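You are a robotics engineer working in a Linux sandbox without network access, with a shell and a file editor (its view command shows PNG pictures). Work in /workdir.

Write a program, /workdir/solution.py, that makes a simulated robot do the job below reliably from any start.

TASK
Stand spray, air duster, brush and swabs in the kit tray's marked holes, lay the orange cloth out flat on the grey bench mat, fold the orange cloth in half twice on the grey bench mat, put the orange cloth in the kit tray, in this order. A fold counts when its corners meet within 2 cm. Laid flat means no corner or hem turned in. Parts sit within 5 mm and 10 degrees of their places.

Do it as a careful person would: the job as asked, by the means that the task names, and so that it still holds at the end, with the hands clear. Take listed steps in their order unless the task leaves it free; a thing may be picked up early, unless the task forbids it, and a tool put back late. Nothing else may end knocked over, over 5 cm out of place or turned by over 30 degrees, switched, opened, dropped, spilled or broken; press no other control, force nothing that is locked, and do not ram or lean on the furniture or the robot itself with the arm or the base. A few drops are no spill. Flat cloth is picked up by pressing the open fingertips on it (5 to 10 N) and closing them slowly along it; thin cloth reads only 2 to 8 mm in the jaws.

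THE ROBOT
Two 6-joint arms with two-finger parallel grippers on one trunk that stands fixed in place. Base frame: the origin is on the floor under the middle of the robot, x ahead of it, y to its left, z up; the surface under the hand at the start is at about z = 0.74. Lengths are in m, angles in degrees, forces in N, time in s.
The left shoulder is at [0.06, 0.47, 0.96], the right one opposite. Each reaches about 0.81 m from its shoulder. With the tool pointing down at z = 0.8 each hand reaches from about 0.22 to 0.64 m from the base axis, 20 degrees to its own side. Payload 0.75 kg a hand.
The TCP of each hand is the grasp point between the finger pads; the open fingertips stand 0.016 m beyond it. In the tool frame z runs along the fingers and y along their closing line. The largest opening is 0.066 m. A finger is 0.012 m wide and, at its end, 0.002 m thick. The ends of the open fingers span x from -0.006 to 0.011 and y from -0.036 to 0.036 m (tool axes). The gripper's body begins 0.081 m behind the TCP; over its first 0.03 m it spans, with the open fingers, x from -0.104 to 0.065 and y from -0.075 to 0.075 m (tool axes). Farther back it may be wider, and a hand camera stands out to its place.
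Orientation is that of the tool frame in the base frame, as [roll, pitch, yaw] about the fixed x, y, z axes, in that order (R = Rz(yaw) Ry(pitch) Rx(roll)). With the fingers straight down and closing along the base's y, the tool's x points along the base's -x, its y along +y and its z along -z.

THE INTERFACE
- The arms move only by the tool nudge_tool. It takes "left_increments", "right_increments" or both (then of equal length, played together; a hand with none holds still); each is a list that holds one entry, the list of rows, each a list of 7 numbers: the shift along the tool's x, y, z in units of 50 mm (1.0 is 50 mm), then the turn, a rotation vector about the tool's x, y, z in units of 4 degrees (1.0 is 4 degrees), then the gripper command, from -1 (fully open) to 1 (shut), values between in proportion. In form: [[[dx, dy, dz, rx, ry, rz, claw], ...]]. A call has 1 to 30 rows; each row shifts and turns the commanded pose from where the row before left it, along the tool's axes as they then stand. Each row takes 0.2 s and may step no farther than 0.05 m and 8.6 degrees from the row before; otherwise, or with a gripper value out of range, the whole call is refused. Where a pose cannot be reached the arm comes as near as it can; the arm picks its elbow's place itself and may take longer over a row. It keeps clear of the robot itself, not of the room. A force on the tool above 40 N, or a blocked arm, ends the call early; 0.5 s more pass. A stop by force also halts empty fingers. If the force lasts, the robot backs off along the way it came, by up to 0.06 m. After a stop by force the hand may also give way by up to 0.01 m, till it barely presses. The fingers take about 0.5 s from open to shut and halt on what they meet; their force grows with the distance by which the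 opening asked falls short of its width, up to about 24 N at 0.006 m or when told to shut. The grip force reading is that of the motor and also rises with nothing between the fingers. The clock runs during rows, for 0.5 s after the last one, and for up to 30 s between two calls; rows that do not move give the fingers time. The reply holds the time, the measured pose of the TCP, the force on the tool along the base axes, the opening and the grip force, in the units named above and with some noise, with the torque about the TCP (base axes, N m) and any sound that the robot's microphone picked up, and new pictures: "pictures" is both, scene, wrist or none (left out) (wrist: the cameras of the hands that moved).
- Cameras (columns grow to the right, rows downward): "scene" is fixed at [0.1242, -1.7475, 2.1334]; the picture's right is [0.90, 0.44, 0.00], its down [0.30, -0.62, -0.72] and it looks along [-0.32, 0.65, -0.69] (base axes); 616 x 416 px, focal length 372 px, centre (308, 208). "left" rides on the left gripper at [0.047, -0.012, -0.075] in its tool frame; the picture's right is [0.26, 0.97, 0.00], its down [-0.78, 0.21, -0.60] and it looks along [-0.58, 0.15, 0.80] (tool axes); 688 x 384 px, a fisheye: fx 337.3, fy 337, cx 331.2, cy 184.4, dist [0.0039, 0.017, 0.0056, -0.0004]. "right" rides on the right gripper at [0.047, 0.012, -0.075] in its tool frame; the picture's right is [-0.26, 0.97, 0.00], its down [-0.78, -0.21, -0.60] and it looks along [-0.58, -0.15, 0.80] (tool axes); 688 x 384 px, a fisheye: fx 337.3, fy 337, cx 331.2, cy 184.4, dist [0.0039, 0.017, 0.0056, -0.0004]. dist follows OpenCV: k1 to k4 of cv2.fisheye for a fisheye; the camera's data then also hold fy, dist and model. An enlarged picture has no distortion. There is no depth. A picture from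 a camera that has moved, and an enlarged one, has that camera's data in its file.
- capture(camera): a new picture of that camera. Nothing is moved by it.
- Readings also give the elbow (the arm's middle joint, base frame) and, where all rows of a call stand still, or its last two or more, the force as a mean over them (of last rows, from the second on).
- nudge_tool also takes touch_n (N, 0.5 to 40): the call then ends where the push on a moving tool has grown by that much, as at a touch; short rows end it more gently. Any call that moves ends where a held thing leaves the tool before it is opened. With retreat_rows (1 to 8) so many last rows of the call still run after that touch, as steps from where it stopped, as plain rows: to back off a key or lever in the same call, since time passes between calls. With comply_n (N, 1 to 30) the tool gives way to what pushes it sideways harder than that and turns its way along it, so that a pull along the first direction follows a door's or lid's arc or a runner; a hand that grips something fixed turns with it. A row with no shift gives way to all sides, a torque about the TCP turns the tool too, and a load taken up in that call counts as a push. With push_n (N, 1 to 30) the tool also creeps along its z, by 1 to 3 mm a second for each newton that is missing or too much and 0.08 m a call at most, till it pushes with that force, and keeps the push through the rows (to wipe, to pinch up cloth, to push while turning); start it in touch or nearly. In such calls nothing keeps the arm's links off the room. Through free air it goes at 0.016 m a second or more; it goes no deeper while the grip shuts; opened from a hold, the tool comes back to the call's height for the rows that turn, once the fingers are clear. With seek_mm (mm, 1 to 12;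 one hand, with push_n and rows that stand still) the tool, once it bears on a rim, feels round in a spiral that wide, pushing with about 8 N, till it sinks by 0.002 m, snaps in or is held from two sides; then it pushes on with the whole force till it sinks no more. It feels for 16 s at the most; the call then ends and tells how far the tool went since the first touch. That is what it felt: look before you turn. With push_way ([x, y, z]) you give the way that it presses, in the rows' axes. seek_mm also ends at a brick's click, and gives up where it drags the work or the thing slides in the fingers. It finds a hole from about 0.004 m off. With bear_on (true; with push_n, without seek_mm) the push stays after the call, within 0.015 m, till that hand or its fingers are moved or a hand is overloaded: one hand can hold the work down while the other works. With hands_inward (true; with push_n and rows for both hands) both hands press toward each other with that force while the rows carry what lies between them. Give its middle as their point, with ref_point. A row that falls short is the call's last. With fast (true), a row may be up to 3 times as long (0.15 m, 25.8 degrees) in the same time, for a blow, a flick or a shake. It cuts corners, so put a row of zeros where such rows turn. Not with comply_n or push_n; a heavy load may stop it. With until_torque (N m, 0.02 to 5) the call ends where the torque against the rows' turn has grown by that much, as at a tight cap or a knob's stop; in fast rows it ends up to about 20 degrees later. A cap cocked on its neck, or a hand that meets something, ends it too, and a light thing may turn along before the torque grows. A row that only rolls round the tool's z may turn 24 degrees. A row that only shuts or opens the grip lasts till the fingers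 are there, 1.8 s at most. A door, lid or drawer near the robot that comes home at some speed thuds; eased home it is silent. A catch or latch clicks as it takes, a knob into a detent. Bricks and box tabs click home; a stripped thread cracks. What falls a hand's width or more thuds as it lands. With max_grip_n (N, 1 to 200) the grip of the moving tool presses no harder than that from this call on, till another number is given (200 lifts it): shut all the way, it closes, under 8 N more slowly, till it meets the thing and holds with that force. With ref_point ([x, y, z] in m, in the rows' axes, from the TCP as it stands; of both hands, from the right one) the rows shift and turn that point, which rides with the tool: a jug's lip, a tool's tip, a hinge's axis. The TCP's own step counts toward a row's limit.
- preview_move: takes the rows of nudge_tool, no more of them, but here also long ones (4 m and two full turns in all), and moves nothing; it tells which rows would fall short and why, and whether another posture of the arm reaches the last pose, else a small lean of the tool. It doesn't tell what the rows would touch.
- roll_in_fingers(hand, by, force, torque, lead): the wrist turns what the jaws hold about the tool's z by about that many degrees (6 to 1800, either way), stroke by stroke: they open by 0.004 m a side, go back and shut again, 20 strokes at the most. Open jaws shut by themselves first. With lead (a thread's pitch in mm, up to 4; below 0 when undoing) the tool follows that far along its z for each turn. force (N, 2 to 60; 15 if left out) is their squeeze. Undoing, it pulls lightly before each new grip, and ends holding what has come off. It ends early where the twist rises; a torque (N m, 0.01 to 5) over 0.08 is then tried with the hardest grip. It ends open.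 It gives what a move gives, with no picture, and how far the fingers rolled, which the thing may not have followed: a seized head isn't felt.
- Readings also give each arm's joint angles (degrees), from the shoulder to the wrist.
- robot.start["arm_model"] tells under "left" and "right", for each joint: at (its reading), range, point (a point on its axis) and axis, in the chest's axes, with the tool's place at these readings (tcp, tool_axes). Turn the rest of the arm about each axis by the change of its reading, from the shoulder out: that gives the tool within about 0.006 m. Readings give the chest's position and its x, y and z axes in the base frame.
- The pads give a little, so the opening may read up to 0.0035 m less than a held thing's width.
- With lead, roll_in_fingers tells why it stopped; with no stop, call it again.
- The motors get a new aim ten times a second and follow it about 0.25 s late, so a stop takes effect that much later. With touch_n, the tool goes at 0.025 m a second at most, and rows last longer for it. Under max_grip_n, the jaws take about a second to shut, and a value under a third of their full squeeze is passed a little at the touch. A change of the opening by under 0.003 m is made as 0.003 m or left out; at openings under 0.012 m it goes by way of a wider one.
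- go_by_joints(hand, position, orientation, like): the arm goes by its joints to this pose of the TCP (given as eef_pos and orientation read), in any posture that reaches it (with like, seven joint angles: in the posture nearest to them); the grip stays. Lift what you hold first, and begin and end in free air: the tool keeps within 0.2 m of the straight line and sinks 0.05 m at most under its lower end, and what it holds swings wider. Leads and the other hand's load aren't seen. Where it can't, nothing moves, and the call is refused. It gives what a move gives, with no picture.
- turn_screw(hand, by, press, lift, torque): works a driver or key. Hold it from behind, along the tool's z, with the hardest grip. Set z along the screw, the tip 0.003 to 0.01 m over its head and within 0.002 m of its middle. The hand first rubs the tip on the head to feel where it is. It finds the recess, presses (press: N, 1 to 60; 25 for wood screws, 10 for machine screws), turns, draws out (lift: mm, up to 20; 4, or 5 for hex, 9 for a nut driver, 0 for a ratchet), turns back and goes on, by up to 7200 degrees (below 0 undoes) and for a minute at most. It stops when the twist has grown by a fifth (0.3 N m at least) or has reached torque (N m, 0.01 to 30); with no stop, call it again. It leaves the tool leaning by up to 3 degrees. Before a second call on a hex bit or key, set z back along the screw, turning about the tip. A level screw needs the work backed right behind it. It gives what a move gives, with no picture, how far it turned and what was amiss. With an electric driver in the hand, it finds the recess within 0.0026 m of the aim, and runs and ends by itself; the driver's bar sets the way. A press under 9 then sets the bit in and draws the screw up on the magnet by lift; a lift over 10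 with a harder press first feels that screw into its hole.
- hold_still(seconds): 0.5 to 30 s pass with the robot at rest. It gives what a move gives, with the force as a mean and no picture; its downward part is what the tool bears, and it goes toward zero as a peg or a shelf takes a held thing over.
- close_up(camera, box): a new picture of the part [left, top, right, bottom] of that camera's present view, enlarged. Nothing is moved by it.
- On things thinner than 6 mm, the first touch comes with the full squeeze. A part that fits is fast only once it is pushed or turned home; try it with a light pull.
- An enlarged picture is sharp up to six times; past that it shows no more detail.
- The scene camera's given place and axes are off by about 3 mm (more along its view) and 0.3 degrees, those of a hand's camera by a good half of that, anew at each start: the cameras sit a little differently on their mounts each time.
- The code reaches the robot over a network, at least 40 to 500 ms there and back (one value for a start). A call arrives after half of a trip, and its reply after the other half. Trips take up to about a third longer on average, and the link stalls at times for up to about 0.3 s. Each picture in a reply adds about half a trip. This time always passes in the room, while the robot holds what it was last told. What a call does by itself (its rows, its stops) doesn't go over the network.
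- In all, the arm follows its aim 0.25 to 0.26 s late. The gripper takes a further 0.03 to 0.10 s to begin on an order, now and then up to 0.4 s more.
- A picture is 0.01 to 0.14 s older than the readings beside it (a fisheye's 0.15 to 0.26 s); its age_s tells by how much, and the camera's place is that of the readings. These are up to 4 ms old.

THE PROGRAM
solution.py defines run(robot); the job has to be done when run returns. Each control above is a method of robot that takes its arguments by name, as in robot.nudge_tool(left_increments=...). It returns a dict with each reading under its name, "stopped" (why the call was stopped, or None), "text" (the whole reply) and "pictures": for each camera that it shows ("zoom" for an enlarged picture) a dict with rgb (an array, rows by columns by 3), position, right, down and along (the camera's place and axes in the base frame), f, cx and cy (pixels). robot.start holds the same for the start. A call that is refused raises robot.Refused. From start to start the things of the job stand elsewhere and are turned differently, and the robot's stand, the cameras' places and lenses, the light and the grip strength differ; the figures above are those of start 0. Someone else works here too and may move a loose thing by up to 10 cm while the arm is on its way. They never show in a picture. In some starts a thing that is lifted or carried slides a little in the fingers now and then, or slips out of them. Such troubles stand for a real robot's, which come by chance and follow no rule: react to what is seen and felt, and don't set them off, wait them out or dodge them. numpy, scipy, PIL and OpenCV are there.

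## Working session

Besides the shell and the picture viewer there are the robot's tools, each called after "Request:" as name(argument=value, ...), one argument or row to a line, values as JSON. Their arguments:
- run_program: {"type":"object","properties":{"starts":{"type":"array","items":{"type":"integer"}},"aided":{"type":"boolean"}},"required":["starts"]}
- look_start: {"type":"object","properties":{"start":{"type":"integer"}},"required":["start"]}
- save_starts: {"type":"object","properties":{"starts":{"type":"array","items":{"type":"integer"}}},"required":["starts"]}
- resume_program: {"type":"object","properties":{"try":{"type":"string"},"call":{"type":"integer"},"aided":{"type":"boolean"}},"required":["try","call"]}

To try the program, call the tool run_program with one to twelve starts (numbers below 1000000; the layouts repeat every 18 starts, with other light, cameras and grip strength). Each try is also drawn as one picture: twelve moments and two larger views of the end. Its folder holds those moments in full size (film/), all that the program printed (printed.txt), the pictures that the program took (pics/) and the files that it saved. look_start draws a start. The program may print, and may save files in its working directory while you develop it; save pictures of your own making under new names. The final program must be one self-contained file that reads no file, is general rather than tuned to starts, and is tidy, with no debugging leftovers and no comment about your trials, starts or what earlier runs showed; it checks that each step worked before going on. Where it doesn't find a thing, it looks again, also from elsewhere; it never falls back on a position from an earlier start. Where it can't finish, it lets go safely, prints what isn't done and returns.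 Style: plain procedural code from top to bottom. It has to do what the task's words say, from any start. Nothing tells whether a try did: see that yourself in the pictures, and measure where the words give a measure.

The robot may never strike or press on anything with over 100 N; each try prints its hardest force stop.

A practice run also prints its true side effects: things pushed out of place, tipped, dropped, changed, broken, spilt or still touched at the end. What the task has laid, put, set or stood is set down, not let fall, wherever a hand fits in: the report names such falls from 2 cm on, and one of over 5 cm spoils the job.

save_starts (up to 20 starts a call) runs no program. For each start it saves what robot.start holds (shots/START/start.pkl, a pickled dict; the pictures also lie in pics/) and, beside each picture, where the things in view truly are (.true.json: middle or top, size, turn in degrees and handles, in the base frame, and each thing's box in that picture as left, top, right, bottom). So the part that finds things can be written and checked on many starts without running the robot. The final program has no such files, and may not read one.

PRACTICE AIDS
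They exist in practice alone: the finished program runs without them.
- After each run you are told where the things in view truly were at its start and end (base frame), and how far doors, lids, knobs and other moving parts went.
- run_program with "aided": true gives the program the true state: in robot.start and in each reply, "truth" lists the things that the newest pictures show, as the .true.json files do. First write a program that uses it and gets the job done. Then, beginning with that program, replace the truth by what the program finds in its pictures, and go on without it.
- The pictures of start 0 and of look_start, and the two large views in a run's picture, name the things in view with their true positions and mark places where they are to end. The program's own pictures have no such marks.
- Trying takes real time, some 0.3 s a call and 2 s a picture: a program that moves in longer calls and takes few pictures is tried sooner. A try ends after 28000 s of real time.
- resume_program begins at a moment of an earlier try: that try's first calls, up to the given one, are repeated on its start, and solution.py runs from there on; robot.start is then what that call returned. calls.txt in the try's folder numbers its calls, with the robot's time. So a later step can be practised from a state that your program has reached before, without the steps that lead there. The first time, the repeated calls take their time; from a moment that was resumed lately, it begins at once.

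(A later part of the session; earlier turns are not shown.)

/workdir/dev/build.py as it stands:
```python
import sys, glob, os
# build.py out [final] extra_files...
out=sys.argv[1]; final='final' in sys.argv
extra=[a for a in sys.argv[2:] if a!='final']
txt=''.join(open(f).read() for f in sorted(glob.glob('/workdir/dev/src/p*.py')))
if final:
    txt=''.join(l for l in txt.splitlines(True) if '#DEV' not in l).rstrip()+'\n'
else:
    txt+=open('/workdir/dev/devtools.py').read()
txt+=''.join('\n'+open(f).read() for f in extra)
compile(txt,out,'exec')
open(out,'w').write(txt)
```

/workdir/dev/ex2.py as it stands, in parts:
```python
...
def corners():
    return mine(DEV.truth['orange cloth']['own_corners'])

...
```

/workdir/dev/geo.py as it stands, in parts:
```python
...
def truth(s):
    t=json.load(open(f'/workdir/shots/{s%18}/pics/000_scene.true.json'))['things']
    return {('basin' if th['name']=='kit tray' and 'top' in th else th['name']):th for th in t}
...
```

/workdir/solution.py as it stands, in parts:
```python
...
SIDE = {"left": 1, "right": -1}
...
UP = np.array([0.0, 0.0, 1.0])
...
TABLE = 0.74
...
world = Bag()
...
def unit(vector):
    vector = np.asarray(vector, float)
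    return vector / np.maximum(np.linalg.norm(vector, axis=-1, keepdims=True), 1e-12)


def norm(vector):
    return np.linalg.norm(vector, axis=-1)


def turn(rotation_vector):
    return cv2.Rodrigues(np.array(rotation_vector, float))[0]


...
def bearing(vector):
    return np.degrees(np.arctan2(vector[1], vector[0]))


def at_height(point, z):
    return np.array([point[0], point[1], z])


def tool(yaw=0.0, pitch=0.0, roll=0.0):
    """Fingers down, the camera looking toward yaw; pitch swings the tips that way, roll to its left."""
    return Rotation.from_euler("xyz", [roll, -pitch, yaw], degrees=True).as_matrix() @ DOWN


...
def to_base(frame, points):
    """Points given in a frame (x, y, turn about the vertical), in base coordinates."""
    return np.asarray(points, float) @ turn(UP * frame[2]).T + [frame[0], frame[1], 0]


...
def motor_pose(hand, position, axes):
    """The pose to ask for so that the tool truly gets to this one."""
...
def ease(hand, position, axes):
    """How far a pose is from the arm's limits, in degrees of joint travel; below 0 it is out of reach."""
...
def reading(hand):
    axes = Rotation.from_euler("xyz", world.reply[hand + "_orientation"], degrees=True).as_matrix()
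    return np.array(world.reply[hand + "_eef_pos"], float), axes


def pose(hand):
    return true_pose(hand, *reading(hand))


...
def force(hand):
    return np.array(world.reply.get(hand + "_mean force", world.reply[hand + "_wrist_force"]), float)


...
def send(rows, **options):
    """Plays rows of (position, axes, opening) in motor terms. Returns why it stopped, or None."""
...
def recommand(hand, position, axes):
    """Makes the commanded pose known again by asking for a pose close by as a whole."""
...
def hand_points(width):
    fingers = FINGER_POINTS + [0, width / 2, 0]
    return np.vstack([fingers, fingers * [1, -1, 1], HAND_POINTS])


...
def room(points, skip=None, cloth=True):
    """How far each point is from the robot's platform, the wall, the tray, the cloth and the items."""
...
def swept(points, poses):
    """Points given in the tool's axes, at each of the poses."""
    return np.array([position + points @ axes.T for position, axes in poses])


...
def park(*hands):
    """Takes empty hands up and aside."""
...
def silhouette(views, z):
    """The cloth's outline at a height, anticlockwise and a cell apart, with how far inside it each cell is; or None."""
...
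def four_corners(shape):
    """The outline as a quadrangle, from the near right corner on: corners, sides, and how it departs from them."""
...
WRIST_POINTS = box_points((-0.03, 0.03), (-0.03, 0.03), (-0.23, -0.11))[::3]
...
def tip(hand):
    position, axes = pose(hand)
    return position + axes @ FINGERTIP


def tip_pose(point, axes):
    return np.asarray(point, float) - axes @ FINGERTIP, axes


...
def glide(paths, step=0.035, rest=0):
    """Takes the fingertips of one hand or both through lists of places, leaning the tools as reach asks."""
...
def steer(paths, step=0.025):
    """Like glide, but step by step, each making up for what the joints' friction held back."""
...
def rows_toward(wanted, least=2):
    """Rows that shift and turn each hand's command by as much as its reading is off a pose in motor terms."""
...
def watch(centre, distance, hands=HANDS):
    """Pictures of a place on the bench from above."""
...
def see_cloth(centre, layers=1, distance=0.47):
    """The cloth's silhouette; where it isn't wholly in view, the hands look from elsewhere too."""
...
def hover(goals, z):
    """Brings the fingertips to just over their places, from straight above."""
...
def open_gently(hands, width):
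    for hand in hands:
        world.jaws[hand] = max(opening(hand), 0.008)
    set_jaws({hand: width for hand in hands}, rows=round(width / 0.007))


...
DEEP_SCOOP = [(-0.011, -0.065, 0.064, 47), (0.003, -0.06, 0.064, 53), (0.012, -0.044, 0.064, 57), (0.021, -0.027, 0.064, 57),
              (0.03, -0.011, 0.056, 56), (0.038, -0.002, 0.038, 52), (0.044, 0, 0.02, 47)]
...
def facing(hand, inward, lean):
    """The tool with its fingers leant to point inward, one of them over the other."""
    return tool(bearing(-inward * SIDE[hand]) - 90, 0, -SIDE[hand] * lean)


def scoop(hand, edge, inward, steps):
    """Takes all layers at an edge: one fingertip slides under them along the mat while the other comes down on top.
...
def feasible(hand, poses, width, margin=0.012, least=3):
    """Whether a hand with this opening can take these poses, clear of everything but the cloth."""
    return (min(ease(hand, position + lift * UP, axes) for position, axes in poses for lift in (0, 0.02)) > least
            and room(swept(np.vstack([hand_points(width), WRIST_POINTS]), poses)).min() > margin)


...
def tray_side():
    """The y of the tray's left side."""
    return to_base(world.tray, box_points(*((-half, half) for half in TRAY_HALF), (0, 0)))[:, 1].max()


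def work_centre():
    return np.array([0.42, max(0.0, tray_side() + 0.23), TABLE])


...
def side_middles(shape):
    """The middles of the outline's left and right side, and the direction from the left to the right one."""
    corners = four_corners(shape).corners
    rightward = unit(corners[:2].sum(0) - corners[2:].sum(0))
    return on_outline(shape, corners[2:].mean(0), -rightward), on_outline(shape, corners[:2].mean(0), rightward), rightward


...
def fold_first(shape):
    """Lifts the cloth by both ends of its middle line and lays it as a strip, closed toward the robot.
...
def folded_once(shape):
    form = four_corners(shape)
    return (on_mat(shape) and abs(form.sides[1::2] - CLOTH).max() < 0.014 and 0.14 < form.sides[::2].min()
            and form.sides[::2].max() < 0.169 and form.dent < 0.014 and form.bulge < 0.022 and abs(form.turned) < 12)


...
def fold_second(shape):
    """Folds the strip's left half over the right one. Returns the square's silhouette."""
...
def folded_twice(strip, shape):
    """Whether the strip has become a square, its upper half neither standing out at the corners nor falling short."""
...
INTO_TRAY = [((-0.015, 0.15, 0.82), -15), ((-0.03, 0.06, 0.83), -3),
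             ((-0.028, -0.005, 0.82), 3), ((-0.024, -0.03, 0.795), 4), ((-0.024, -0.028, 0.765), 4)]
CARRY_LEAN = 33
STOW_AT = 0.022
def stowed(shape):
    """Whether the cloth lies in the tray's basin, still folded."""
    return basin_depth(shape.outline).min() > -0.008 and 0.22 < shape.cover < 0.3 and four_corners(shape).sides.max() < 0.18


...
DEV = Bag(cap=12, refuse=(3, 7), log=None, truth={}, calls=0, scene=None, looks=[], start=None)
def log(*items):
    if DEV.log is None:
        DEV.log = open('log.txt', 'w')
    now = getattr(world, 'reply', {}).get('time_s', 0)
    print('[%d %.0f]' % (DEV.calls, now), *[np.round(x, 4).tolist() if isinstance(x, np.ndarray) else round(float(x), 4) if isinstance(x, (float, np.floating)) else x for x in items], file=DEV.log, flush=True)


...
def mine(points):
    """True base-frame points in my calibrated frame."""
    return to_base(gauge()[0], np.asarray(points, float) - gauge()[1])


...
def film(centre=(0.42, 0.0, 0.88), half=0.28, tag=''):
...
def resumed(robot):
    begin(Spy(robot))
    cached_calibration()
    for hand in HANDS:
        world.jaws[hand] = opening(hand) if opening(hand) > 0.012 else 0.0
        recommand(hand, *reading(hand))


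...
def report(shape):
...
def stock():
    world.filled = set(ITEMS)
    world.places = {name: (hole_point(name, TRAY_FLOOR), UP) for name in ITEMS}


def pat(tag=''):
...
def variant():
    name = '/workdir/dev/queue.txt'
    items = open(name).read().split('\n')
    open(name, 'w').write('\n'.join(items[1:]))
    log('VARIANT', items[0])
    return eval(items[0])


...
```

```bash
cd /workdir; cat > dev/e43.py <<'E'

SM = dict(inx=0.045, iny=0.045, width=0.06, shift=(0, -0.016), push=3, steps=4, pitch=0)
SM2 = dict(SM)
OUT = [((-0.02, -0.085, 0.803), 0)]


def press_along(hand, places, push):
    """Slides the fingertips through places while they press down lightly."""
    for place in places:
        position, axes = motor_pose(hand, *tip_pose(*place))
        send(rows_toward({hand: (at_height(position, reading(hand)[0][2]), axes)}, 6),
             push_n=push, push_way=(-world.command[hand][1][2]).tolist())
        pat("press %.1f" % force(hand)[2])


def smooth(hand, shape, p):
    corner, rightward = four_corners(shape).corners[1], side_middles(shape)[2]
    ahead = np.cross(UP, rightward)
    start = corner - p['inx'] * ahead - p['iny'] * rightward
    axes = tool(bearing(rightward * SIDE[hand]), p['pitch'] * SIDE[hand])
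    log("smooth", start, feasible(hand, [tip_pose(at_height(start, 0.76), axes)], p['width'], 0.0), room(swept(np.vstack([hand_points(p['width']), WRIST_POINTS]), [tip_pose(at_height(start, 0.76), axes)])).min())
    world.jaws[hand] = p['width']
    hover({hand: (start, axes)}, TABLE + 0.03)
    pat("hover")
    press_along(hand, [(tip(hand), axes)] * 2, p['push'])
    start = tip(hand)
    press_along(hand, [(start + (p['shift'][0] * ahead - p['shift'][1] * rightward) * (k + 1) / p['steps'], axes) for k in range(p['steps'])], p['push'])
    steer({hand: [(tip(hand) + 0.03 * UP, axes)]})
    recommand(hand, *reading(hand))
    pat("smoothed")


def draw_into_tray(shape):
    hand, (_, edge, ahead) = "right", side_middles(shape)
    park("left")
    scoop(hand, edge + STOW_AT * np.cross(UP, ahead), -ahead, DEEP_SCOOP)
    pat("scooped")
    path = [(to_base(world.tray, point), tool(yaw + np.degrees(world.tray[2]), 0, CARRY_LEAN)) for point, yaw in INTO_TRAY]
    path.insert(0, (at_height(tip(hand) + 0.015 * unit(path[0][0] - tip(hand)), tip(hand)[2] + 0.012), facing(hand, -ahead, CARRY_LEAN)))
    steer({hand: path}, 0.03)
    return release()


def release():
    hand = "right"
    film((world.tray[0] - 0.03, world.tray[1], 0.78), 0.15, "down")
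    open_gently([hand], 0.044)
    pat("opened")
    axes = pose(hand)[1]
    places = [(to_base(world.tray, point), turn((0, -np.radians(pitch), 0)) @ axes) for point, pitch in OUT]
    log("out room", [round(1000 * float(room(swept(np.vstack([hand_points(0.044), WRIST_POINTS]), [tip_pose(*place)])).min())) for place in places], [round(ease(hand, *tip_pose(*place))) for place in places])
    steer({hand: places}, 0.02)
    pat("off")
    views = watch(to_base(world.tray, (-0.04, 0.06, 0)), 0.4, [hand])
    film((world.tray[0] - 0.03, world.tray[1], 0.78), 0.15, "end")
    shape = silhouette(views, TABLE + 0.016)
    report(shape)
    pat("end")
    if SM2:
        smooth(hand, shape, SM2)
        views = watch(to_base(world.tray, (-0.04, 0.06, 0)), 0.4, [hand])
        film((world.tray[0] - 0.03, world.tray[1], 0.78), 0.15, "end")
        shape = silhouette(views, TABLE + 0.016)
        report(shape)
        pat("end2")
    return shape is not None and stowed(shape)


def run(robot):
    resumed(robot)
    stock()
    v = variant()
    for k in ('SM', 'SM2'):
        if k in v: v[k] = v[k] and dict(SM, **v[k])
    globals().update({k: x for k, x in v.items() if k.isupper()})
    if 'order' in v: DEV.order = v['order']
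    DEV.lag = v.get("lag", 0)
    DEV.scoop_film = v.get("film", 0)
    try:
        if v['begin'] == 4:
            world.jaws["right"] = 0.0
            return log("END", release())
        if v['begin'] == 1:
            strip = fold_first(see_cloth(work_centre()))
        if v['begin'] == 2:
            strip = see_cloth((0.40, max(0.085, tray_side() + 0.3)), 2, 0.42)
        if v['begin'] <= 2:
            log('FOLDED1', folded_once(strip))
            shape = fold_second(strip)
            log('FOLDED2', folded_twice(strip, shape))
        else:
            shape = see_cloth((0.39, max(0.005, tray_side() + 0.22)), 3, 0.34)
            log('FOLDED2')
        pat('mat')
        if SM:
            park("right")
            smooth("left", shape, SM)
            shape = see_cloth(shape.middle, 3, 0.34)
            pat('mat2')
        if v.get('stow', 1):
            log("END", draw_into_tray(shape))
    except Failed as e:
        print('FAILED', e); log('FAILED', e)
E
python3 dev/build.py solution.py dev/e43.py
cat > dev/queue.txt <<'E'
dict(begin=3, order=[1,2,3,0], OUT=[((-0.005,-0.05,0.772),5),((0.02,-0.08,0.795),12)])
E
cat > dev/sp.sh <<'E'
for r in "$@"; do echo "== $r"; grep -h "VARIANT\|PAT\|smooth\|out room\|FAILED\|STOP\|MISSED\|END" /workdir/runs/$r/log.txt | grep -v "PAT steer" | sed 's/np.float64//g; s/, / /g' | cut -c1-170; done
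E
```

```text
(no output)
```

Request:
resume_program(
  try="121_start12",
  call=331,
  aided=true,
)

```text
start 12: the program ran to its end; ended at 510 s after 10 calls; force stops 0; side effects: none; picture: runs/122_start12/film.png
truly, at the start (base frame, m): screen spray bottle middle [0.428, 0.122, 0.795], turned -157.0 degrees; air duster can middle [0.564, 0.149, 0.802], turned 89.0 degrees; keyboard brush middle [0.396, 0.191, 0.788], turned -76.0 degrees; swab tube middle [0.319, 0.071, 0.783], turned 22.0 degrees; orange cloth middle [0.421, -0.092, 0.76], its own corners [[0.321, -0.07, 0.767], [0.424, -0.109, 0.743], [0.498, -0.231, 0.743], [0.48, 0.042, 0.743]], 36% lying open; grey bench mat top [0.534, -0.148, 0.74], turned -90.0 degrees; kit tray top [0.365, -0.39, 0.744], turned -90.0 degrees; kit tray middle [0.405, -0.39, 0.757], turned -90.0 degrees
truly, at the end (base frame, m): screen spray bottle middle [0.52, -0.312, 0.799], turned -139.0 degrees; air duster can middle [0.521, -0.367, 0.806], turned -26.0 degrees; keyboard brush middle [0.522, -0.421, 0.792], turned 40.0 degrees; swab tube middle [0.523, -0.471, 0.787], turned 33.0 degrees; orange cloth middle [0.393, -0.038, 0.752], its own corners [[0.472, -0.1, 0.763], [0.463, -0.109, 0.743], [0.466, -0.111, 0.748], [0.469, -0.124, 0.754]], 28% lying open; grey bench mat top [0.534, -0.148, 0.74], turned -90.0 degrees; kit tray top [0.365, -0.39, 0.744], turned -90.0 degrees; kit tray middle [0.405, -0.39, 0.757], turned -90.0 degrees; key cap middle [0.325, -0.627, 0.757], turned 0.0 degrees; key cap middle [0.365, -0.627, 0.757], turned -90.0 degrees; key cap middle [0.405, -0.627, 0.757], turned -90.0 degrees
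FAILED the way down to the cloth is blocked
```

```bash
cd /workdir; ls runs | tail -2; sh dev/sp.sh $(ls runs | tail -1); cat runs/$(ls runs | tail -1)/printed.txt | tail
```

```text
121_start9
122_start12
== 122_start12
[2 499] VARIANT dict(begin=3 order=[1,2,3,0] OUT=[((-0.005,-0.05,0.772),5),((0.02,-0.08,0.795),12)])
[5 500] PAT mat K [471 -109 752] x [-5 -1 2 4] y [2 0 -13 11] z [3 8 14 23] SPREAD 24 0.28 0.769 tips [[369 101 967] [370 -95 976]]
[6 503] smooth [0.4312 -0.0749 0.74] False 0.1245
[9 510] FAILED the way down to the cloth is blocked
FAILED the way down to the cloth is blocked
```

```bash
cd /workdir; python3 - <<'E'
s=open('dev/e43.py').read()
s=s.replace("""    axes = tool(bearing(rightward * SIDE[hand]), p['pitch'] * SIDE[hand])
""","""    for pitch in (0, 10, 20, 30, 40):
        axes = tool(bearing(-rightward), pitch)
        if feasible(hand, [tip_pose(at_height(start, z), axes) for z in (0.75, 0.77)], p['width'], 0.005):
            break
    log("smooth pitch", pitch)
""").replace("""            park("right")
            smooth("left", shape, SM)""","""            park("left")
            smooth("right", shape, SM)""")
open('dev/e43.py','w').write(s)
E
python3 dev/build.py solution.py dev/e43.py
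cat > dev/queue.txt <<'E'
dict(begin=3, order=[1,2,3,0], OUT=[((-0.005,-0.05,0.772),5),((0.02,-0.08,0.795),12)])
E
```

```text
(no output)
```

Request:
resume_program(
  try="121_start12",
  call=331,
  aided=true,
)

```text
start 12: the program ran to its end; ended at 620 s after 80 calls; force stops 0; side effects: none; picture: runs/123_start12/film.png
truly, at the start (base frame, m): screen spray bottle middle [0.428, 0.122, 0.795], turned -157.0 degrees; air duster can middle [0.564, 0.149, 0.802], turned 89.0 degrees; keyboard brush middle [0.396, 0.191, 0.788], turned -76.0 degrees; swab tube middle [0.319, 0.071, 0.783], turned 22.0 degrees; orange cloth middle [0.421, -0.092, 0.76], its own corners [[0.321, -0.07, 0.767], [0.424, -0.109, 0.743], [0.498, -0.231, 0.743], [0.48, 0.042, 0.743]], 36% lying open; grey bench mat top [0.534, -0.148, 0.74], turned -90.0 degrees; kit tray top [0.365, -0.39, 0.744], turned -90.0 degrees; kit tray middle [0.405, -0.39, 0.757], turned -90.0 degrees
truly, at the end (base frame, m): screen spray bottle middle [0.52, -0.312, 0.799], turned -139.0 degrees; air duster can middle [0.521, -0.367, 0.806], turned -26.0 degrees; keyboard brush middle [0.522, -0.421, 0.792], turned 40.0 degrees; swab tube middle [0.523, -0.472, 0.787], turned 33.0 degrees; orange cloth middle [0.36, -0.397, 0.758], its own corners [[0.434, -0.476, 0.765], [0.425, -0.457, 0.747], [0.427, -0.478, 0.747], [0.429, -0.493, 0.75]], 27% lying open; grey bench mat top [0.534, -0.148, 0.74], turned -90.0 degrees; kit tray top [0.365, -0.39, 0.744], turned -90.0 degrees; kit tray middle [0.405, -0.39, 0.757], turned -90.0 degrees; key cap middle [0.325, -0.627, 0.757], turned 0.0 degrees; key cap middle [0.365, -0.627, 0.757], turned -90.0 degrees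; key cap middle [0.405, -0.627, 0.757], turned -90.0 degrees; key cap middle [0.325, -0.665, 0.757], turned -90.0 degrees; key cap middle [0.445, -0.627, 0.757], turned -90.0 degrees; key cap middle [0.365, -0.665, 0.757], turned -90.0 degrees; key cap middle [0.405, -0.665, 0.757], turned 0.0 degrees; key cap middle [0.485, -0.627, 0.757], turned -90.0 degrees
```

```bash
cd /workdir; ls runs | tail -1; sh dev/sp.sh $(ls runs | tail -1); cat runs/$(ls runs | tail -1)/printed.txt | tail
```

```text
123_start12
== 123_start12
[2 499] VARIANT dict(begin=3 order=[1,2,3,0] OUT=[((-0.005,-0.05,0.772),5),((0.02,-0.08,0.795),12)])
[5 500] PAT mat K [471 -109 752] x [-5 -1 2 4] y [2 0 -13 11] z [3 8 14 23] SPREAD 24 0.28 0.769 tips [[369 101 967] [370 -95 976]]
[6 503] smooth pitch 0
[6 503] smooth [0.4311 -0.0736 0.74] True 0.1577
[9 510] PAT hover K [471 -109 752] x [-5 -1 2 4] y [2 0 -13 11] z [3 8 14 22] SPREAD 24 0.28 0.769 tips [[319 301 1019] [429 -78 762]]
[10 512] PAT press 3.2 K [471 -108 752] x [-5 -2 2 5] y [1 -1 -12 13] z [3 8 20 19] SPREAD 25 0.28 0.77 tips [[319 301 1019] [432 -74 753]]
[11 514] PAT press 4.2 K [471 -107 752] x [-5 -2 2 5] y [0 -2 -11 13] z [3 8 21 18] SPREAD 24 0.27 0.77 tips [[319 301 1019] [431 -74 751]]
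[12 516] PAT press 4.7 K [470 -109 753] x [-5 -1 2 4] y [1 -1 -12 12] z [3 8 21 19] SPREAD 24 0.27 0.771 tips [[319 301 1019] [429 -77 752]]
[13 518] PAT press 4.5 K [469 -109 753] x [-5 -2 2 4] y [1 -2 -11 12] z [3 8 22 19] SPREAD 23 0.27 0.771 tips [[319 302 1019] [428 -79 752]]
[14 520] PAT press 5.3 K [468 -112 753] x [-4 -2 2 4] y [3 -2 -12 10] z [2 8 22 20] SPREAD 22 0.27 0.771 tips [[319 302 1019] [427 -83 751]]
[15 522] PAT press 4.9 K [468 -115 753] x [-4 -1 2 3] y [6 -2 -13 9] z [2 9 22 20] SPREAD 22 0.26 0.772 tips [[319 302 1019] [426 -86 751]]
[18 525] PAT smoothed K [467 -124 749] x [-3 -2 0 4] y [15 1 -17 2] z [3 3 7 23] SPREAD 32 0.28 0.772 tips [[319 302 1019] [429 -100 770]]
[21 529] PAT mat2 K [467 -124 749] x [-3 -2 0 4] y [15 1 -17 2] z [3 3 7 23] SPREAD 32 0.28 0.772 tips [[378 63 975] [376 -132 969]]
[35 558] PAT scooped K [463 -121 761] x [-2 -4 0 5] y [13 -2 -14 4] z [5 12 34 34] SPREAD 27 0.26 0.786 tips [[319 301 1016] [418 -85 752]]
[56 584] PAT opened K [433 -461 766] x [-6 -6 4 8] y [9 -5 -11 8] z [11 19 40 36] SPREAD 22 0.26 0.795 tips [[319 301 1017] [387 -419 764]]
[56 584] out room [6 8] [35 36]
[61 589] PAT off K [436 -463 755] x [-7 -3 3 7] y [10 -3 -14 8] z [7 8 16 28] SPREAD 25 0.27 0.782 tips [[319 301 1017] [430 -468 794]]
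[64 592] PAT end K [436 -463 755] x [-7 -3 3 7] y [10 -3 -14 8] z [7 8 16 28] SPREAD 25 0.27 0.782 tips [[319 301 1017] [302 -407 1032]]
[64 592] smooth pitch 0
[64 592] smooth [0.3955 -0.4333 0.74] True 0.0403
[67 600] PAT hover K [435 -463 755] x [-7 -3 2 7] y [10 -3 -14 8] z [7 8 16 28] SPREAD 25 0.27 0.782 tips [[319 301 1017] [395 -434 770]]
[68 602] PAT press 2.7 K [435 -463 754] x [-7 -4 2 8] y [10 -4 -14 9] z [6 9 18 24] SPREAD 25 0.27 0.781 tips [[319 301 1017] [396 -434 762]]
[69 604] PAT press 3.6 K [435 -462 754] x [-7 -3 3 7] y [9 -5 -14 10] z [6 11 19 22] SPREAD 25 0.26 0.78 tips [[319 301 1017] [395 -434 759]]
[70 606] PAT press 5.0 K [435 -462 754] x [-7 -3 3 7] y [9 -5 -14 9] z [6 11 19 21] SPREAD 24 0.27 0.78 tips [[319 301 1017] [395 -434 757]]
[71 608] PAT press 4.4 K [435 -464 754] x [-7 -3 3 7] y [11 -4 -13 7] z [6 11 21 20] SPREAD 25 0.27 0.78 tips [[319 301 1017] [395 -439 757]]
[72 610] PAT press 4.1 K [435 -469 752] x [-6 -4 2 8] y [15 -5 -15 5] z [5 7 18 19] SPREAD 31 0.27 0.78 tips [[319 301 1017] [395 -446 756]]
[73 611] PAT press 4.4 K [434 -472 752] x [-6 -3 2 7] y [17 -4 -16 3] z [5 7 16 18] SPREAD 33 0.27 0.78 tips [[319 301 1017] [396 -450 756]]
[76 615] PAT smoothed K [432 -474 752] x [-4 -2 0 5] y [19 -2 -17 0] z [7 7 10 25] SPREAD 36 0.27 0.78 tips [[319 301 1017] [393 -453 783]]
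[79 619] PAT end2 K [432 -474 752] x [-4 -2 0 5] y [19 -2 -17 0] z [7 7 10 25] SPREAD 36 0.27 0.78 tips [[319 301 1017] [303 -405 1035]]
[79 619] END True
```

```bash
cd /workdir
python3 - <<'E'
s=open('dev/e43.py').read()
s+='''

def absolute(tag):
    c = mine(DEV.truth['orange cloth']['own_corners'])[DEV.order] * 1000
    if not hasattr(DEV, 'c0'): DEV.c0 = c
    d = (c - DEV.c0).round().astype(int)
    log('PAT', tag, 'dx', d[:, 0].tolist(), 'dy', d[:, 1].tolist(), 'z', (c[:, 2] - 740).round().astype(int).tolist(), 'q %.0f' % (c[3, 1] - c[2, 1]), 'SPREAD %d' % norm(c[:, None, :2] - c[:, :2]).max(), 'tip', (tip('right') * 1000).round(1).tolist(), force('right').round(1).tolist())


def smooth(hand, shape, p):
    corner, rightward = four_corners(shape).corners[1], side_middles(shape)[2]
    ahead = np.cross(UP, rightward)
    start = at_height(corner - p['inx'] * ahead - p['iny'] * rightward, p['z'])
    axes = tool(bearing(-rightward), p['pitch'])
    world.jaws[hand] = p['width']
    absolute('before')
    glide({hand: [(at_height(tip(hand), 0.9), axes), (at_height(start - 0.03 * rightward, 0.83), axes), (at_height(start - 0.02 * rightward, 0.79), axes)]})
    steer({hand: [(at_height(start - 0.008 * rightward, 0.775), axes), (start, axes)]})
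    absolute('down')
    for k in range(p['steps']):
        steer({hand: [(start + (p['shift'][0] * ahead - p['shift'][1] * rightward) * (k + 1) / p['steps'], axes)]})
        absolute('step')
    steer({hand: [(tip(hand) + 0.03 * UP, axes)]})
    absolute('up')
'''
open('dev/e44.py','w').write(s)
E
python3 dev/build.py solution.py dev/e44.py
cat > dev/queue.txt <<'E'
dict(begin=3, order=[1,2,3,0], stow=0, SM=dict(z=0.761, pitch=0, shift=(0,-0.024)))
dict(begin=3, order=[1,2,3,0], stow=0, SM=dict(z=0.757, pitch=45, shift=(0,-0.024), iny=0.055))
E
```

```text
(no output)
```

Request:
resume_program(
  try="121_start12",
  call=331,
  aided=true,
)

```text
start 12: the program ran to its end; ended at 522 s after 19 calls; force stops 0; side effects: none; picture: runs/124_start12/film.png
truly, at the start (base frame, m): screen spray bottle middle [0.428, 0.122, 0.795], turned -157.0 degrees; air duster can middle [0.564, 0.149, 0.802], turned 89.0 degrees; keyboard brush middle [0.396, 0.191, 0.788], turned -76.0 degrees; swab tube middle [0.319, 0.071, 0.783], turned 22.0 degrees; orange cloth middle [0.421, -0.092, 0.76], its own corners [[0.321, -0.07, 0.767], [0.424, -0.109, 0.743], [0.498, -0.231, 0.743], [0.48, 0.042, 0.743]], 36% lying open; grey bench mat top [0.534, -0.148, 0.74], turned -90.0 degrees; kit tray top [0.365, -0.39, 0.744], turned -90.0 degrees; kit tray middle [0.405, -0.39, 0.757], turned -90.0 degrees
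truly, at the end (base frame, m): screen spray bottle middle [0.52, -0.312, 0.799], turned -139.0 degrees; air duster can middle [0.521, -0.367, 0.806], turned -26.0 degrees; keyboard brush middle [0.522, -0.421, 0.792], turned 40.0 degrees; swab tube middle [0.523, -0.471, 0.787], turned 33.0 degrees; orange cloth middle [0.393, -0.038, 0.752], its own corners [[0.472, -0.103, 0.763], [0.463, -0.109, 0.743], [0.466, -0.112, 0.748], [0.469, -0.126, 0.754]], 28% lying open; grey bench mat top [0.534, -0.148, 0.74], turned -90.0 degrees; kit tray top [0.365, -0.39, 0.744], turned -90.0 degrees; kit tray middle [0.405, -0.39, 0.757], turned -90.0 degrees
```

Request:
resume_program(
  try="121_start12",
  call=331,
  aided=true,
)

```text
start 12: the program ran to its end; ended at 523 s after 19 calls; force stops 0; side effects: none; picture: runs/125_start12/film.png
truly, at the start (base frame, m): screen spray bottle middle [0.428, 0.122, 0.795], turned -157.0 degrees; air duster can middle [0.564, 0.149, 0.802], turned 89.0 degrees; keyboard brush middle [0.396, 0.191, 0.788], turned -76.0 degrees; swab tube middle [0.319, 0.071, 0.783], turned 22.0 degrees; orange cloth middle [0.421, -0.092, 0.76], its own corners [[0.321, -0.07, 0.767], [0.424, -0.109, 0.743], [0.498, -0.231, 0.743], [0.48, 0.042, 0.743]], 36% lying open; grey bench mat top [0.534, -0.148, 0.74], turned -90.0 degrees; kit tray top [0.365, -0.39, 0.744], turned -90.0 degrees; kit tray middle [0.405, -0.39, 0.757], turned -90.0 degrees
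truly, at the end (base frame, m): screen spray bottle middle [0.52, -0.312, 0.799], turned -139.0 degrees; air duster can middle [0.521, -0.367, 0.806], turned -26.0 degrees; keyboard brush middle [0.522, -0.421, 0.792], turned 40.0 degrees; swab tube middle [0.523, -0.471, 0.787], turned 33.0 degrees; orange cloth middle [0.394, -0.053, 0.752], its own corners [[0.471, -0.132, 0.761], [0.462, -0.112, 0.743], [0.462, -0.133, 0.743], [0.467, -0.149, 0.745]], 28% lying open; grey bench mat top [0.534, -0.148, 0.74], turned -90.0 degrees; kit tray top [0.365, -0.39, 0.744], turned -90.0 degrees; kit tray middle [0.405, -0.39, 0.757], turned -90.0 degrees
```

```bash
cd /workdir; sh dev/sp.sh $(ls runs | tail -2); cat runs/$(ls runs | tail -1)/printed.txt | tail
```

```text
== 124_start12
[2 499] VARIANT dict(begin=3 order=[1,2,3,0] stow=0 SM=dict(z=0.761 pitch=0 shift=(0,-0.024)))
[5 500] PAT mat K [471 -109 752] x [-5 -1 2 4] y [2 0 -13 11] z [3 8 14 23] SPREAD 24 0.28 0.769 tips [[369 101 967] [370 -94 976]]
[6 503] PAT before dx [0 0 0 0] dy [0 0 0 0] z [3 8 14 23] q 24 SPREAD 24 tip [369.8 -94.2 976.0] [-0.6 -0.9 0.1]
[9 510] PAT down dx [-1 -1 0 -1] dy [-1 -1 0 0] z [3 8 17 20] q 24 SPREAD 24 tip [427.9 -73.2 755.7] [3.8 5.2 -0.2]
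[10 511] PAT step dx [0 0 0 0] dy [-1 -1 -2 -4] z [3 8 16 21] q 22 SPREAD 22 tip [429.5 -81.0 758.8] [3.6 4.8 -1.6]
[11 512] PAT step dx [0 0 0 0] dy [0 -1 -2 -5] z [3 7 15 18] q 21 SPREAD 21 tip [432.0 -88.6 760.3] [2.8 4.1 -1.7]
[12 514] PAT step dx [0 0 0 -1] dy [0 -1 -2 -4] z [3 8 14 21] q 22 SPREAD 22 tip [431.0 -93.2 762.3] [4.0 4.1 -1.9]
[13 515] PAT step dx [0 0 0 -1] dy [0 -1 -2 -4] z [3 8 14 20] q 22 SPREAD 22 tip [429.2 -99.0 761.6] [4.1 3.3 -1.4]
[15 517] PAT up dx [0 0 0 0] dy [0 -1 -2 -3] z [3 8 14 23] q 23 SPREAD 23 tip [428.9 -100.4 790.8] [0.1 1.1 -2.0]
[18 521] PAT mat2 K [471 -110 752] x [-5 -2 2 4] y [3 0 -13 10] z [3 8 14 23] SPREAD 23 0.28 0.77 tips [[378 65 974] [376 -132 969]]
== 125_start12
[2 499] VARIANT dict(begin=3 order=[1,2,3,0] stow=0 SM=dict(z=0.757 pitch=45 shift=(0,-0.024) iny=0.055))
[5 500] PAT mat K [471 -109 752] x [-5 -1 2 4] y [2 0 -13 11] z [3 8 14 23] SPREAD 24 0.28 0.769 tips [[369 101 967] [370 -94 976]]
[6 503] PAT before dx [0 0 0 0] dy [0 0 0 0] z [3 8 14 23] q 24 SPREAD 24 tip [369.8 -94.2 976.0] [-0.6 -0.9 0.1]
[9 510] PAT down dx [0 0 0 1] dy [0 0 0 0] z [3 8 15 24] q 24 SPREAD 24 tip [431.4 -63.4 758.6] [1.7 2.1 1.9]
[10 511] PAT step dx [-1 -1 -1 -1] dy [-1 -2 -2 -3] z [3 8 15 24] q 23 SPREAD 23 tip [429.6 -67.5 756.6] [1.4 3.2 2.3]
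[11 512] PAT step dx [-1 -3 -3 -3] dy [-1 -6 -6 -8] z [3 8 19 23] q 22 SPREAD 22 tip [427.6 -73.4 754.6] [2.6 6.0 3.7]
[12 514] PAT step dx [-1 -5 -5 -5] dy [-3 -16 -17 -18] z [2 4 14 23] q 23 SPREAD 29 tip [426.5 -83.2 755.2] [3.6 5.5 3.1]
[13 515] PAT step dx [-1 -5 -4 -4] dy [-3 -17 -19 -22] z [2 3 11 23] q 21 SPREAD 31 tip [427.6 -87.1 755.1] [1.6 5.4 2.6]
[15 517] PAT up dx [-1 -4 -2 -1] dy [-3 -22 -25 -32] z [3 3 5 21] q 17 SPREAD 37 tip [428.2 -90.7 783.1] [2.9 1.3 -1.5]
[18 522] PAT mat2 K [469 -129 748] x [-4 -3 2 6] y [19 -2 -17 0] z [3 3 5 21] SPREAD 37 0.28 0.771 tips [[379 65 973] [373 -134 964]]
```

```bash
cd /workdir
cat dev/e39.py | head -70; for r in 085 086 087 088 089 090 091 092 093 111 112 113 114; do for d in runs/${r}_*; do echo == $d; grep -h "VARIANT\|STRIP\|PAT mat\|flap" $d/log.txt | sed 's/np.float64//g; s/, / /g; s/tips.*//' | uniq | cut -c1-150; done; done
```

```text
def strip_pat(tag):
    c = mine(DEV.truth['orange cloth']['own_corners'])[DEV.order] * 1000
    log('STRIP', tag, 'k0', c[0].round(1), 'k1-k0', (c[1] - c[0]).round(1), 'k3', c[3].round(1), 'k2-k3', (c[2] - c[3]).round(1), 'tip', (tip('right') * 1000).round(1))


def shear_trial(v):
    shape = see_cloth((0.40, 0.08), 2, 0.42)
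    order_y()
    hand, corners = 'right', four_corners(shape).corners
    along = unit(corners[:2].sum(0) - corners[2:].sum(0))
    across = np.cross(UP, along)
    axes = tool(bearing(along) + 180, v.get('pitch', 10))
    start = corners[1] - v['back'] * along - v['inset'] * across
    world.jaws[hand] = v['width']
    hover({hand: (start, axes)}, TABLE + 0.012)
    strip_pat('hover')
    for step in range(v['steps']):
        bear_down([hand], v['push'])
        strip_pat('down %.1f' % force(hand)[2])
        position, now = true_pose(hand, *world.command[hand])
        move({hand: [(position + 0.007 * along, now)]}, 0.007)
    strip_pat('end')
    glide({hand: [(tip(hand) + 0.04 * UP, axes)]}, 0.02)
    strip_pat('lifted')
    see_cloth((0.40, 0.08), 2, 0.42)
    strip_pat('seen')


def run(robot):
    resumed(robot)
    stock()
    v = variant()
    if 'order' in v: DEV.order = v['order']
    if 'way' in v: INTO_TRAY[:] = v['way']
    if 'first' in v: first_trial(v['first'])
    if 'shear' in v: shear_trial(v['shear'])
    if 'direct' in v: direct_trial(v['direct'])
    if 'smooth' in v: smooth_trial(v['smooth'])
    if 'stow' in v: draw_into_tray(see_cloth((0.39, 0.0), 3, 0.34)); pat('end')
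== runs/085_start1
[2 454] VARIANT dict(shear=dict(back=0.045 inset=0.022 width=0.014 push=3 steps=5))
[5 455] STRIP upper-lower right [0 -1 6] left [1 -1 5]
[8 462] STRIP hover k0 [468.8 -79.4 743.0] k1-k0 [-1.0 -1.0 6.0] k3 [467.8 235.6 743.0] k2-k3 [1.0 -1.0 5.0] tip [444.2 -38.6 746.2]
[8 462] STRIP down 3.0 k0 [468.8 -79.4 743.0] k1-k0 [-1.0 -1.0 6.0] k3 [467.8 235.6 743.0] k2-k3 [1.0 -1.0 5.0] tip [444.2 -38.6 746.2]
[9 464] STRIP down 6.1 k0 [468.8 -79.4 743.0] k1-k0 [0.0 -1.0 6.0] k3 [467.8 235.6 743.0] k2-k3 [1.0 -1.0 5.0] tip [444.2 -38.4 744.6]
[10 465] STRIP down 4.8 k0 [468.8 -79.4 743.0] k1-k0 [-3.0 -4.0 5.0] k3 [467.8 234.6 743.0] k2-k3 [1.0 -1.0 5.0] tip [442.2 -42.1 744.6]
[11 466] STRIP down 4.9 k0 [465.8 -83.4 743.0] k1-k0 [-2.0 -5.0 4.0] k3 [467.8 234.6 743.0] k2-k3 [2.0 -6.0 5.0] tip [440.1 -46.9 744.8]
[12 467] STRIP down 4.8 k0 [464.8 -85.4 743.0] k1-k0 [-4.0 -8.0 8.0] k3 [467.8 232.6 743.0] k2-k3 [5.1 -11.0 5.0] tip [438.6 -53.1 744.8]
[13 468] STRIP end k0 [464.8 -85.4 743.0] k1-k0 [-5.9 -15.0 12.0] k3 [467.8 232.6 743.0] k2-k3 [8.1 -20.0 2.0] tip [437.7 -59.8 744.7]
[14 469] STRIP lifted k0 [464.8 -85.4 743.0] k1-k0 [-8.9 -18.1 0.0] k3 [468.8 232.6 743.0] k2-k3 [8.1 -23.0 0.0] tip [432.8 -65.7 763.1]
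[17 474] STRIP seen k0 [464.8 -85.4 743.0] k1-k0 [-8.9 -18.1 0.0] k3 [468.8 232.6 743.0] k2-k3 [8.1 -23.0 0.0] tip [368.9 -36.4 1036.1]
== runs/086_start1
[2 454] VARIANT dict(shear=dict(back=0.045 inset=0.04 width=0.05 push=3 steps=5))
[5 455] STRIP upper-lower right [0 -1 6] left [1 -1 5]
[8 462] STRIP hover k0 [468.8 -79.4 743.0] k1-k0 [-1.0 -1.0 5.0] k3 [467.8 235.6 743.0] k2-k3 [1.0 -1.0 5.0] tip [426.4 -39.1 746.5]
[8 462] STRIP down 3.8 k0 [468.8 -79.4 743.0] k1-k0 [-1.0 -1.0 5.0] k3 [467.8 235.6 743.0] k2-k3 [1.0 -1.0 5.0] tip [426.4 -39.1 746.5]
[9 464] STRIP down 4.7 k0 [468.8 -79.4 743.0] k1-k0 [0.0 -1.0 5.0] k3 [467.8 235.6 743.0] k2-k3 [1.0 -1.0 5.0] tip [426.4 -39.2 744.8]
[10 465] STRIP down 4.9 k0 [468.8 -79.4 743.0] k1-k0 [-3.0 -4.0 4.0] k3 [467.8 234.6 743.0] k2-k3 [1.0 -1.0 5.0] tip [424.5 -42.7 744.8]
[11 466] STRIP down 4.1 k0 [466.8 -82.4 743.0] k1-k0 [-3.0 -5.0 4.0] k3 [467.8 234.6 743.0] k2-k3 [2.0 -6.0 5.0] tip [422.5 -47.4 744.9]
[12 467] STRIP down 3.7 k0 [464.8 -88.4 743.0] k1-k0 [-2.0 -5.0 4.0] k3 [468.9 228.6 743.0] k2-k3 [3.0 -7.0 5.0] tip [420.7 -53.5 744.8]
[13 468] STRIP end k0 [463.8 -94.5 743.0] k1-k0 [-2.0 -5.0 4.0] k3 [469.9 222.6 743.0] k2-k3 [3.0 -7.0 5.0] tip [419.4 -59.1 745.0]
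[14 469] STRIP lifted k0 [462.9 -95.5 743.0] k1-k0 [-3.0 -8.0 4.0] k3 [469.9 221.6 743.0] k2-k3 [4.0 -8.0 5.0] tip [415.5 -66.4 763.7]
[17 474] STRIP seen k0 [462.9 -95.5 743.0] k1-k0 [-3.0 -8.0 4.0] k3 [469.9 221.6 743.0] k2-k3 [4.0 -8.0 5.0] tip [368.0 -36.5 1035.5]
== runs/087_start1
[2 454] VARIANT dict(shear=dict(back=0.045 inset=0.04 width=0.05 push=3 steps=3) direct=dict(way=[(0.28 0.77 -25) (0.23 0.81 -20) (0.16 0.83 -15) (0.0
[5 455] STRIP upper-lower right [0 -1 6] left [1 -1 5]
[8 462] STRIP hover k0 [468.8 -79.4 743.0] k1-k0 [-1.0 -1.0 5.0] k3 [467.8 235.6 743.0] k2-k3 [1.0 -1.0 5.0] tip [426.4 -39.1 746.5]
[8 462] STRIP down 3.8 k0 [468.8 -79.4 743.0] k1-k0 [-1.0 -1.0 5.0] k3 [467.8 235.6 743.0] k2-k3 [1.0 -1.0 5.0] tip [426.4 -39.1 746.5]
[9 464] STRIP down 4.6 k0 [468.8 -79.4 743.0] k1-k0 [0.0 -1.0 5.0] k3 [467.8 235.6 743.0] k2-k3 [1.0 -1.0 5.0] tip [426.4 -39.2 744.8]
[10 464] STRIP down 4.7 k0 [468.8 -79.4 743.0] k1-k0 [-3.0 -4.0 4.0] k3 [467.8 234.6 743.0] k2-k3 [1.0 -1.0 5.0] tip [424.3 -43.0 744.8]
[11 466] STRIP end k0 [466.8 -83.4 743.0] k1-k0 [-3.0 -5.0 4.0] k3 [467.8 234.6 743.0] k2-k3 [3.0 -7.0 5.0] tip [422.3 -47.9 744.9]
[12 467] STRIP lifted k0 [465.8 -83.4 743.0] k1-k0 [-2.0 -7.0 4.0] k3 [467.8 234.6 743.0] k2-k3 [3.0 -7.0 5.0] tip [418.1 -53.7 763.6]
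[15 471] STRIP seen k0 [465.8 -83.4 743.0] k1-k0 [-2.0 -7.0 4.0] k3 [467.8 234.6 743.0] k2-k3 [3.0 -7.0 5.0] tip [368.0 -36.6 1037.1]
[18 473] STRIP upper-lower right [-2 -7 4] left [3 -7 5]
[55 516] PAT mat K [465 -90 754] x [1 -1 0 0] y [7 -1 -10 4] z [3 7 21 24] SPREAD 16 0.27 0.772 
== runs/088_start1
[2 454] VARIANT dict(begin=2)
[5 455] STRIP upper-lower right [0 -1 6] left [1 -1 5] ORDER [1 2 3 0]
[16 472] STRIP upper-lower right [-2 -13 3] left [3 -11 5] ORDER [1 2 3 0]
[44 511] PAT mat K [463 -83 754] x [6 3 0 -9] y [4 -9 -3 9] z [3 5 23 23] SPREAD 21 0.27 0.792 
== runs/089_start1
[2 454] VARIANT dict(begin=2 stow=0 film=1 LEAD=0 OVER=[(0.27 0.77 30) (0.23 0.81 22) (0.165 0.83 15) (0.10 0.815 10) (0.052 0.785 5) (0.03 0.765 0)] 
[5 455] STRIP upper-lower right [0 -1 6] left [1 -1 5] ORDER [1 2 3 0]
[38 501] PAT mat K [469 -74 754] x [0 0 1 0] y [-6 -7 -2 14] z [3 8 22 22] SPREAD 21 0.27 0.797 
== runs/090_start1
[2 454] VARIANT dict(begin=2 stow=0 film=1 LEAD=0 SCOOP=[(-0.01 0.046 32) (0.003 0.031 34) (0.014 0.019 36) (0.022 0.028 38) (0.033 0.014 38)] OVER=[(
[5 455] STRIP upper-lower right [0 -1 6] left [1 -1 5] ORDER [1 2 3 0]
[38 502] PAT mat K [472 -81 754] x [-3 -3 4 1] y [1 -1 -9 8] z [3 8 21 22] SPREAD 17 0.28 0.776 
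== runs/091_start1
[2 454] VARIANT dict(begin=2 stow=0 film=1)
[5 455] STRIP upper-lower right [0 -1 6] left [1 -1 5] ORDER [1 2 3 0]
[20 475] STRIP upper-lower right [-2 -8 4] left [2 -5 5] ORDER [1 2 3 0]
[42 505] flap [13.0 12.0 12.0 12.0 12.0 12.0 16.0 16.0 17.0 17.0 17.0 17.0]
[61 530] PAT mat K [468 -85 753] x [1 0 -1 -1] y [6 -2 -9 6] z [3 7 20 22] SPREAD 15 0.27 0.771 
== runs/092_start1
[2 454] VARIANT dict(begin=2 stow=0 film=1 SCOOP=[(-0.008 0.04 20) (0.003 0.03 24) (0.012 0.021 30) (0.02 0.02 35) (0.028 0.013 35)])
[5 455] STRIP upper-lower right [0 -1 6] left [1 -1 5] ORDER [1 2 3 0]
[20 475] STRIP upper-lower right [-3 -8 4] left [2 -5 5] ORDER [1 2 3 0]
[44 503] flap [15.0 16.0 15.0 15.0 15.0 15.0 19.0 19.0 19.0 19.0 20.0 20.0]
[63 527] PAT mat K [464 -86 754] x [4 3 -4 -3] y [7 -2 -10 6] z [3 7 21 25] SPREAD 19 0.26 0.77 
== runs/093_start1
[2 454] VARIANT dict(begin=2 film=1)
[5 455] STRIP upper-lower right [0 -1 6] left [1 -1 5] ORDER [1 2 3 0]
[17 473] STRIP upper-lower right [-3 -11 3] left [3 -9 5] ORDER [1 2 3 0]
[39 502] flap [14.0 14.0 14.0 14.0 13.0 13.0 15.0 15.0 16.0 16.0 16.0 16.0]
[58 532] PAT mat K [466 -86 754] x [3 0 0 -3] y [7 -5 -6 5] z [3 6 21 24] SPREAD 13 0.27 0.771 
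== runs/111_start0
== runs/111_start11
== runs/111_start12
[292 441] STRIP upper-lower right [1 4 6] left [3 4 5] ORDER [1 2 3 0]
[310 465] STRIP upper-lower right [1 2 6] left [4 1 6] ORDER [1 2 3 0]
[334 496] flap [13.0 13.0 12.0 12.0 12.0 12.0 14.0 15.0 17.0 19.0 21.0 22.0]
[352 528] PAT mat K [468 -102 753] x [-5 -4 8 2] y [-6 -5 -1 12] z [3 9 16 24] SPREAD 19 0.27 0.772 
== runs/111_start7
[325 456] STRIP upper-lower right [1 0 6] left [1 2 6] ORDER [1 2 3 0]
[345 480] STRIP upper-lower right [2 -2 5] left [2 -1 5] ORDER [1 2 3 0]
[365 508] flap [28.0 28.0 28.0 28.0 28.0 28.0 30.0 30.0 30.0 30.0 30.0 29.0]
[384 538] PAT mat K [464 -82 754] x [1 4 0 -5] y [4 2 -10 3] z [3 8 20 25] SPREAD 14 0.27 0.773 
== runs/112_start12
[2 444] VARIANT dict(begin=2 film=1 LEAD=0)
== runs/113_start12
[2 444] VARIANT dict(begin=2 film=1 LEAD=0)
[5 446] STRIP upper-lower right [1 4 6] left [3 4 5] ORDER [1 2 3 0]
[28 485] flap [10.0 10.0 10.0 9.0 9.0 8.0 16.0 16.0 16.0 15.0 12.0 9.0]
[47 513] PAT mat K [465 -86 754] x [1 2 -5 3] y [-19 -15 -17 51] z [3 9 19 25] SPREAD 70 0.29 0.784 
== runs/114_start12
[2 444] VARIANT dict(begin=2 film=1 LEAD=0 SWAY=0.006)
[5 446] STRIP upper-lower right [1 4 6] left [3 4 5] ORDER [1 2 3 0]
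[31 487] flap [29.0 28.0 28.0 27.0 26.0 26.0 33.0 33.0 33.0 33.0 33.0 33.0]
[50 520] PAT mat K [465 -107 753] x [1 3 0 -4] y [2 6 -10 1] z [3 8 17 25] SPREAD 16 0.27 0.774 
```

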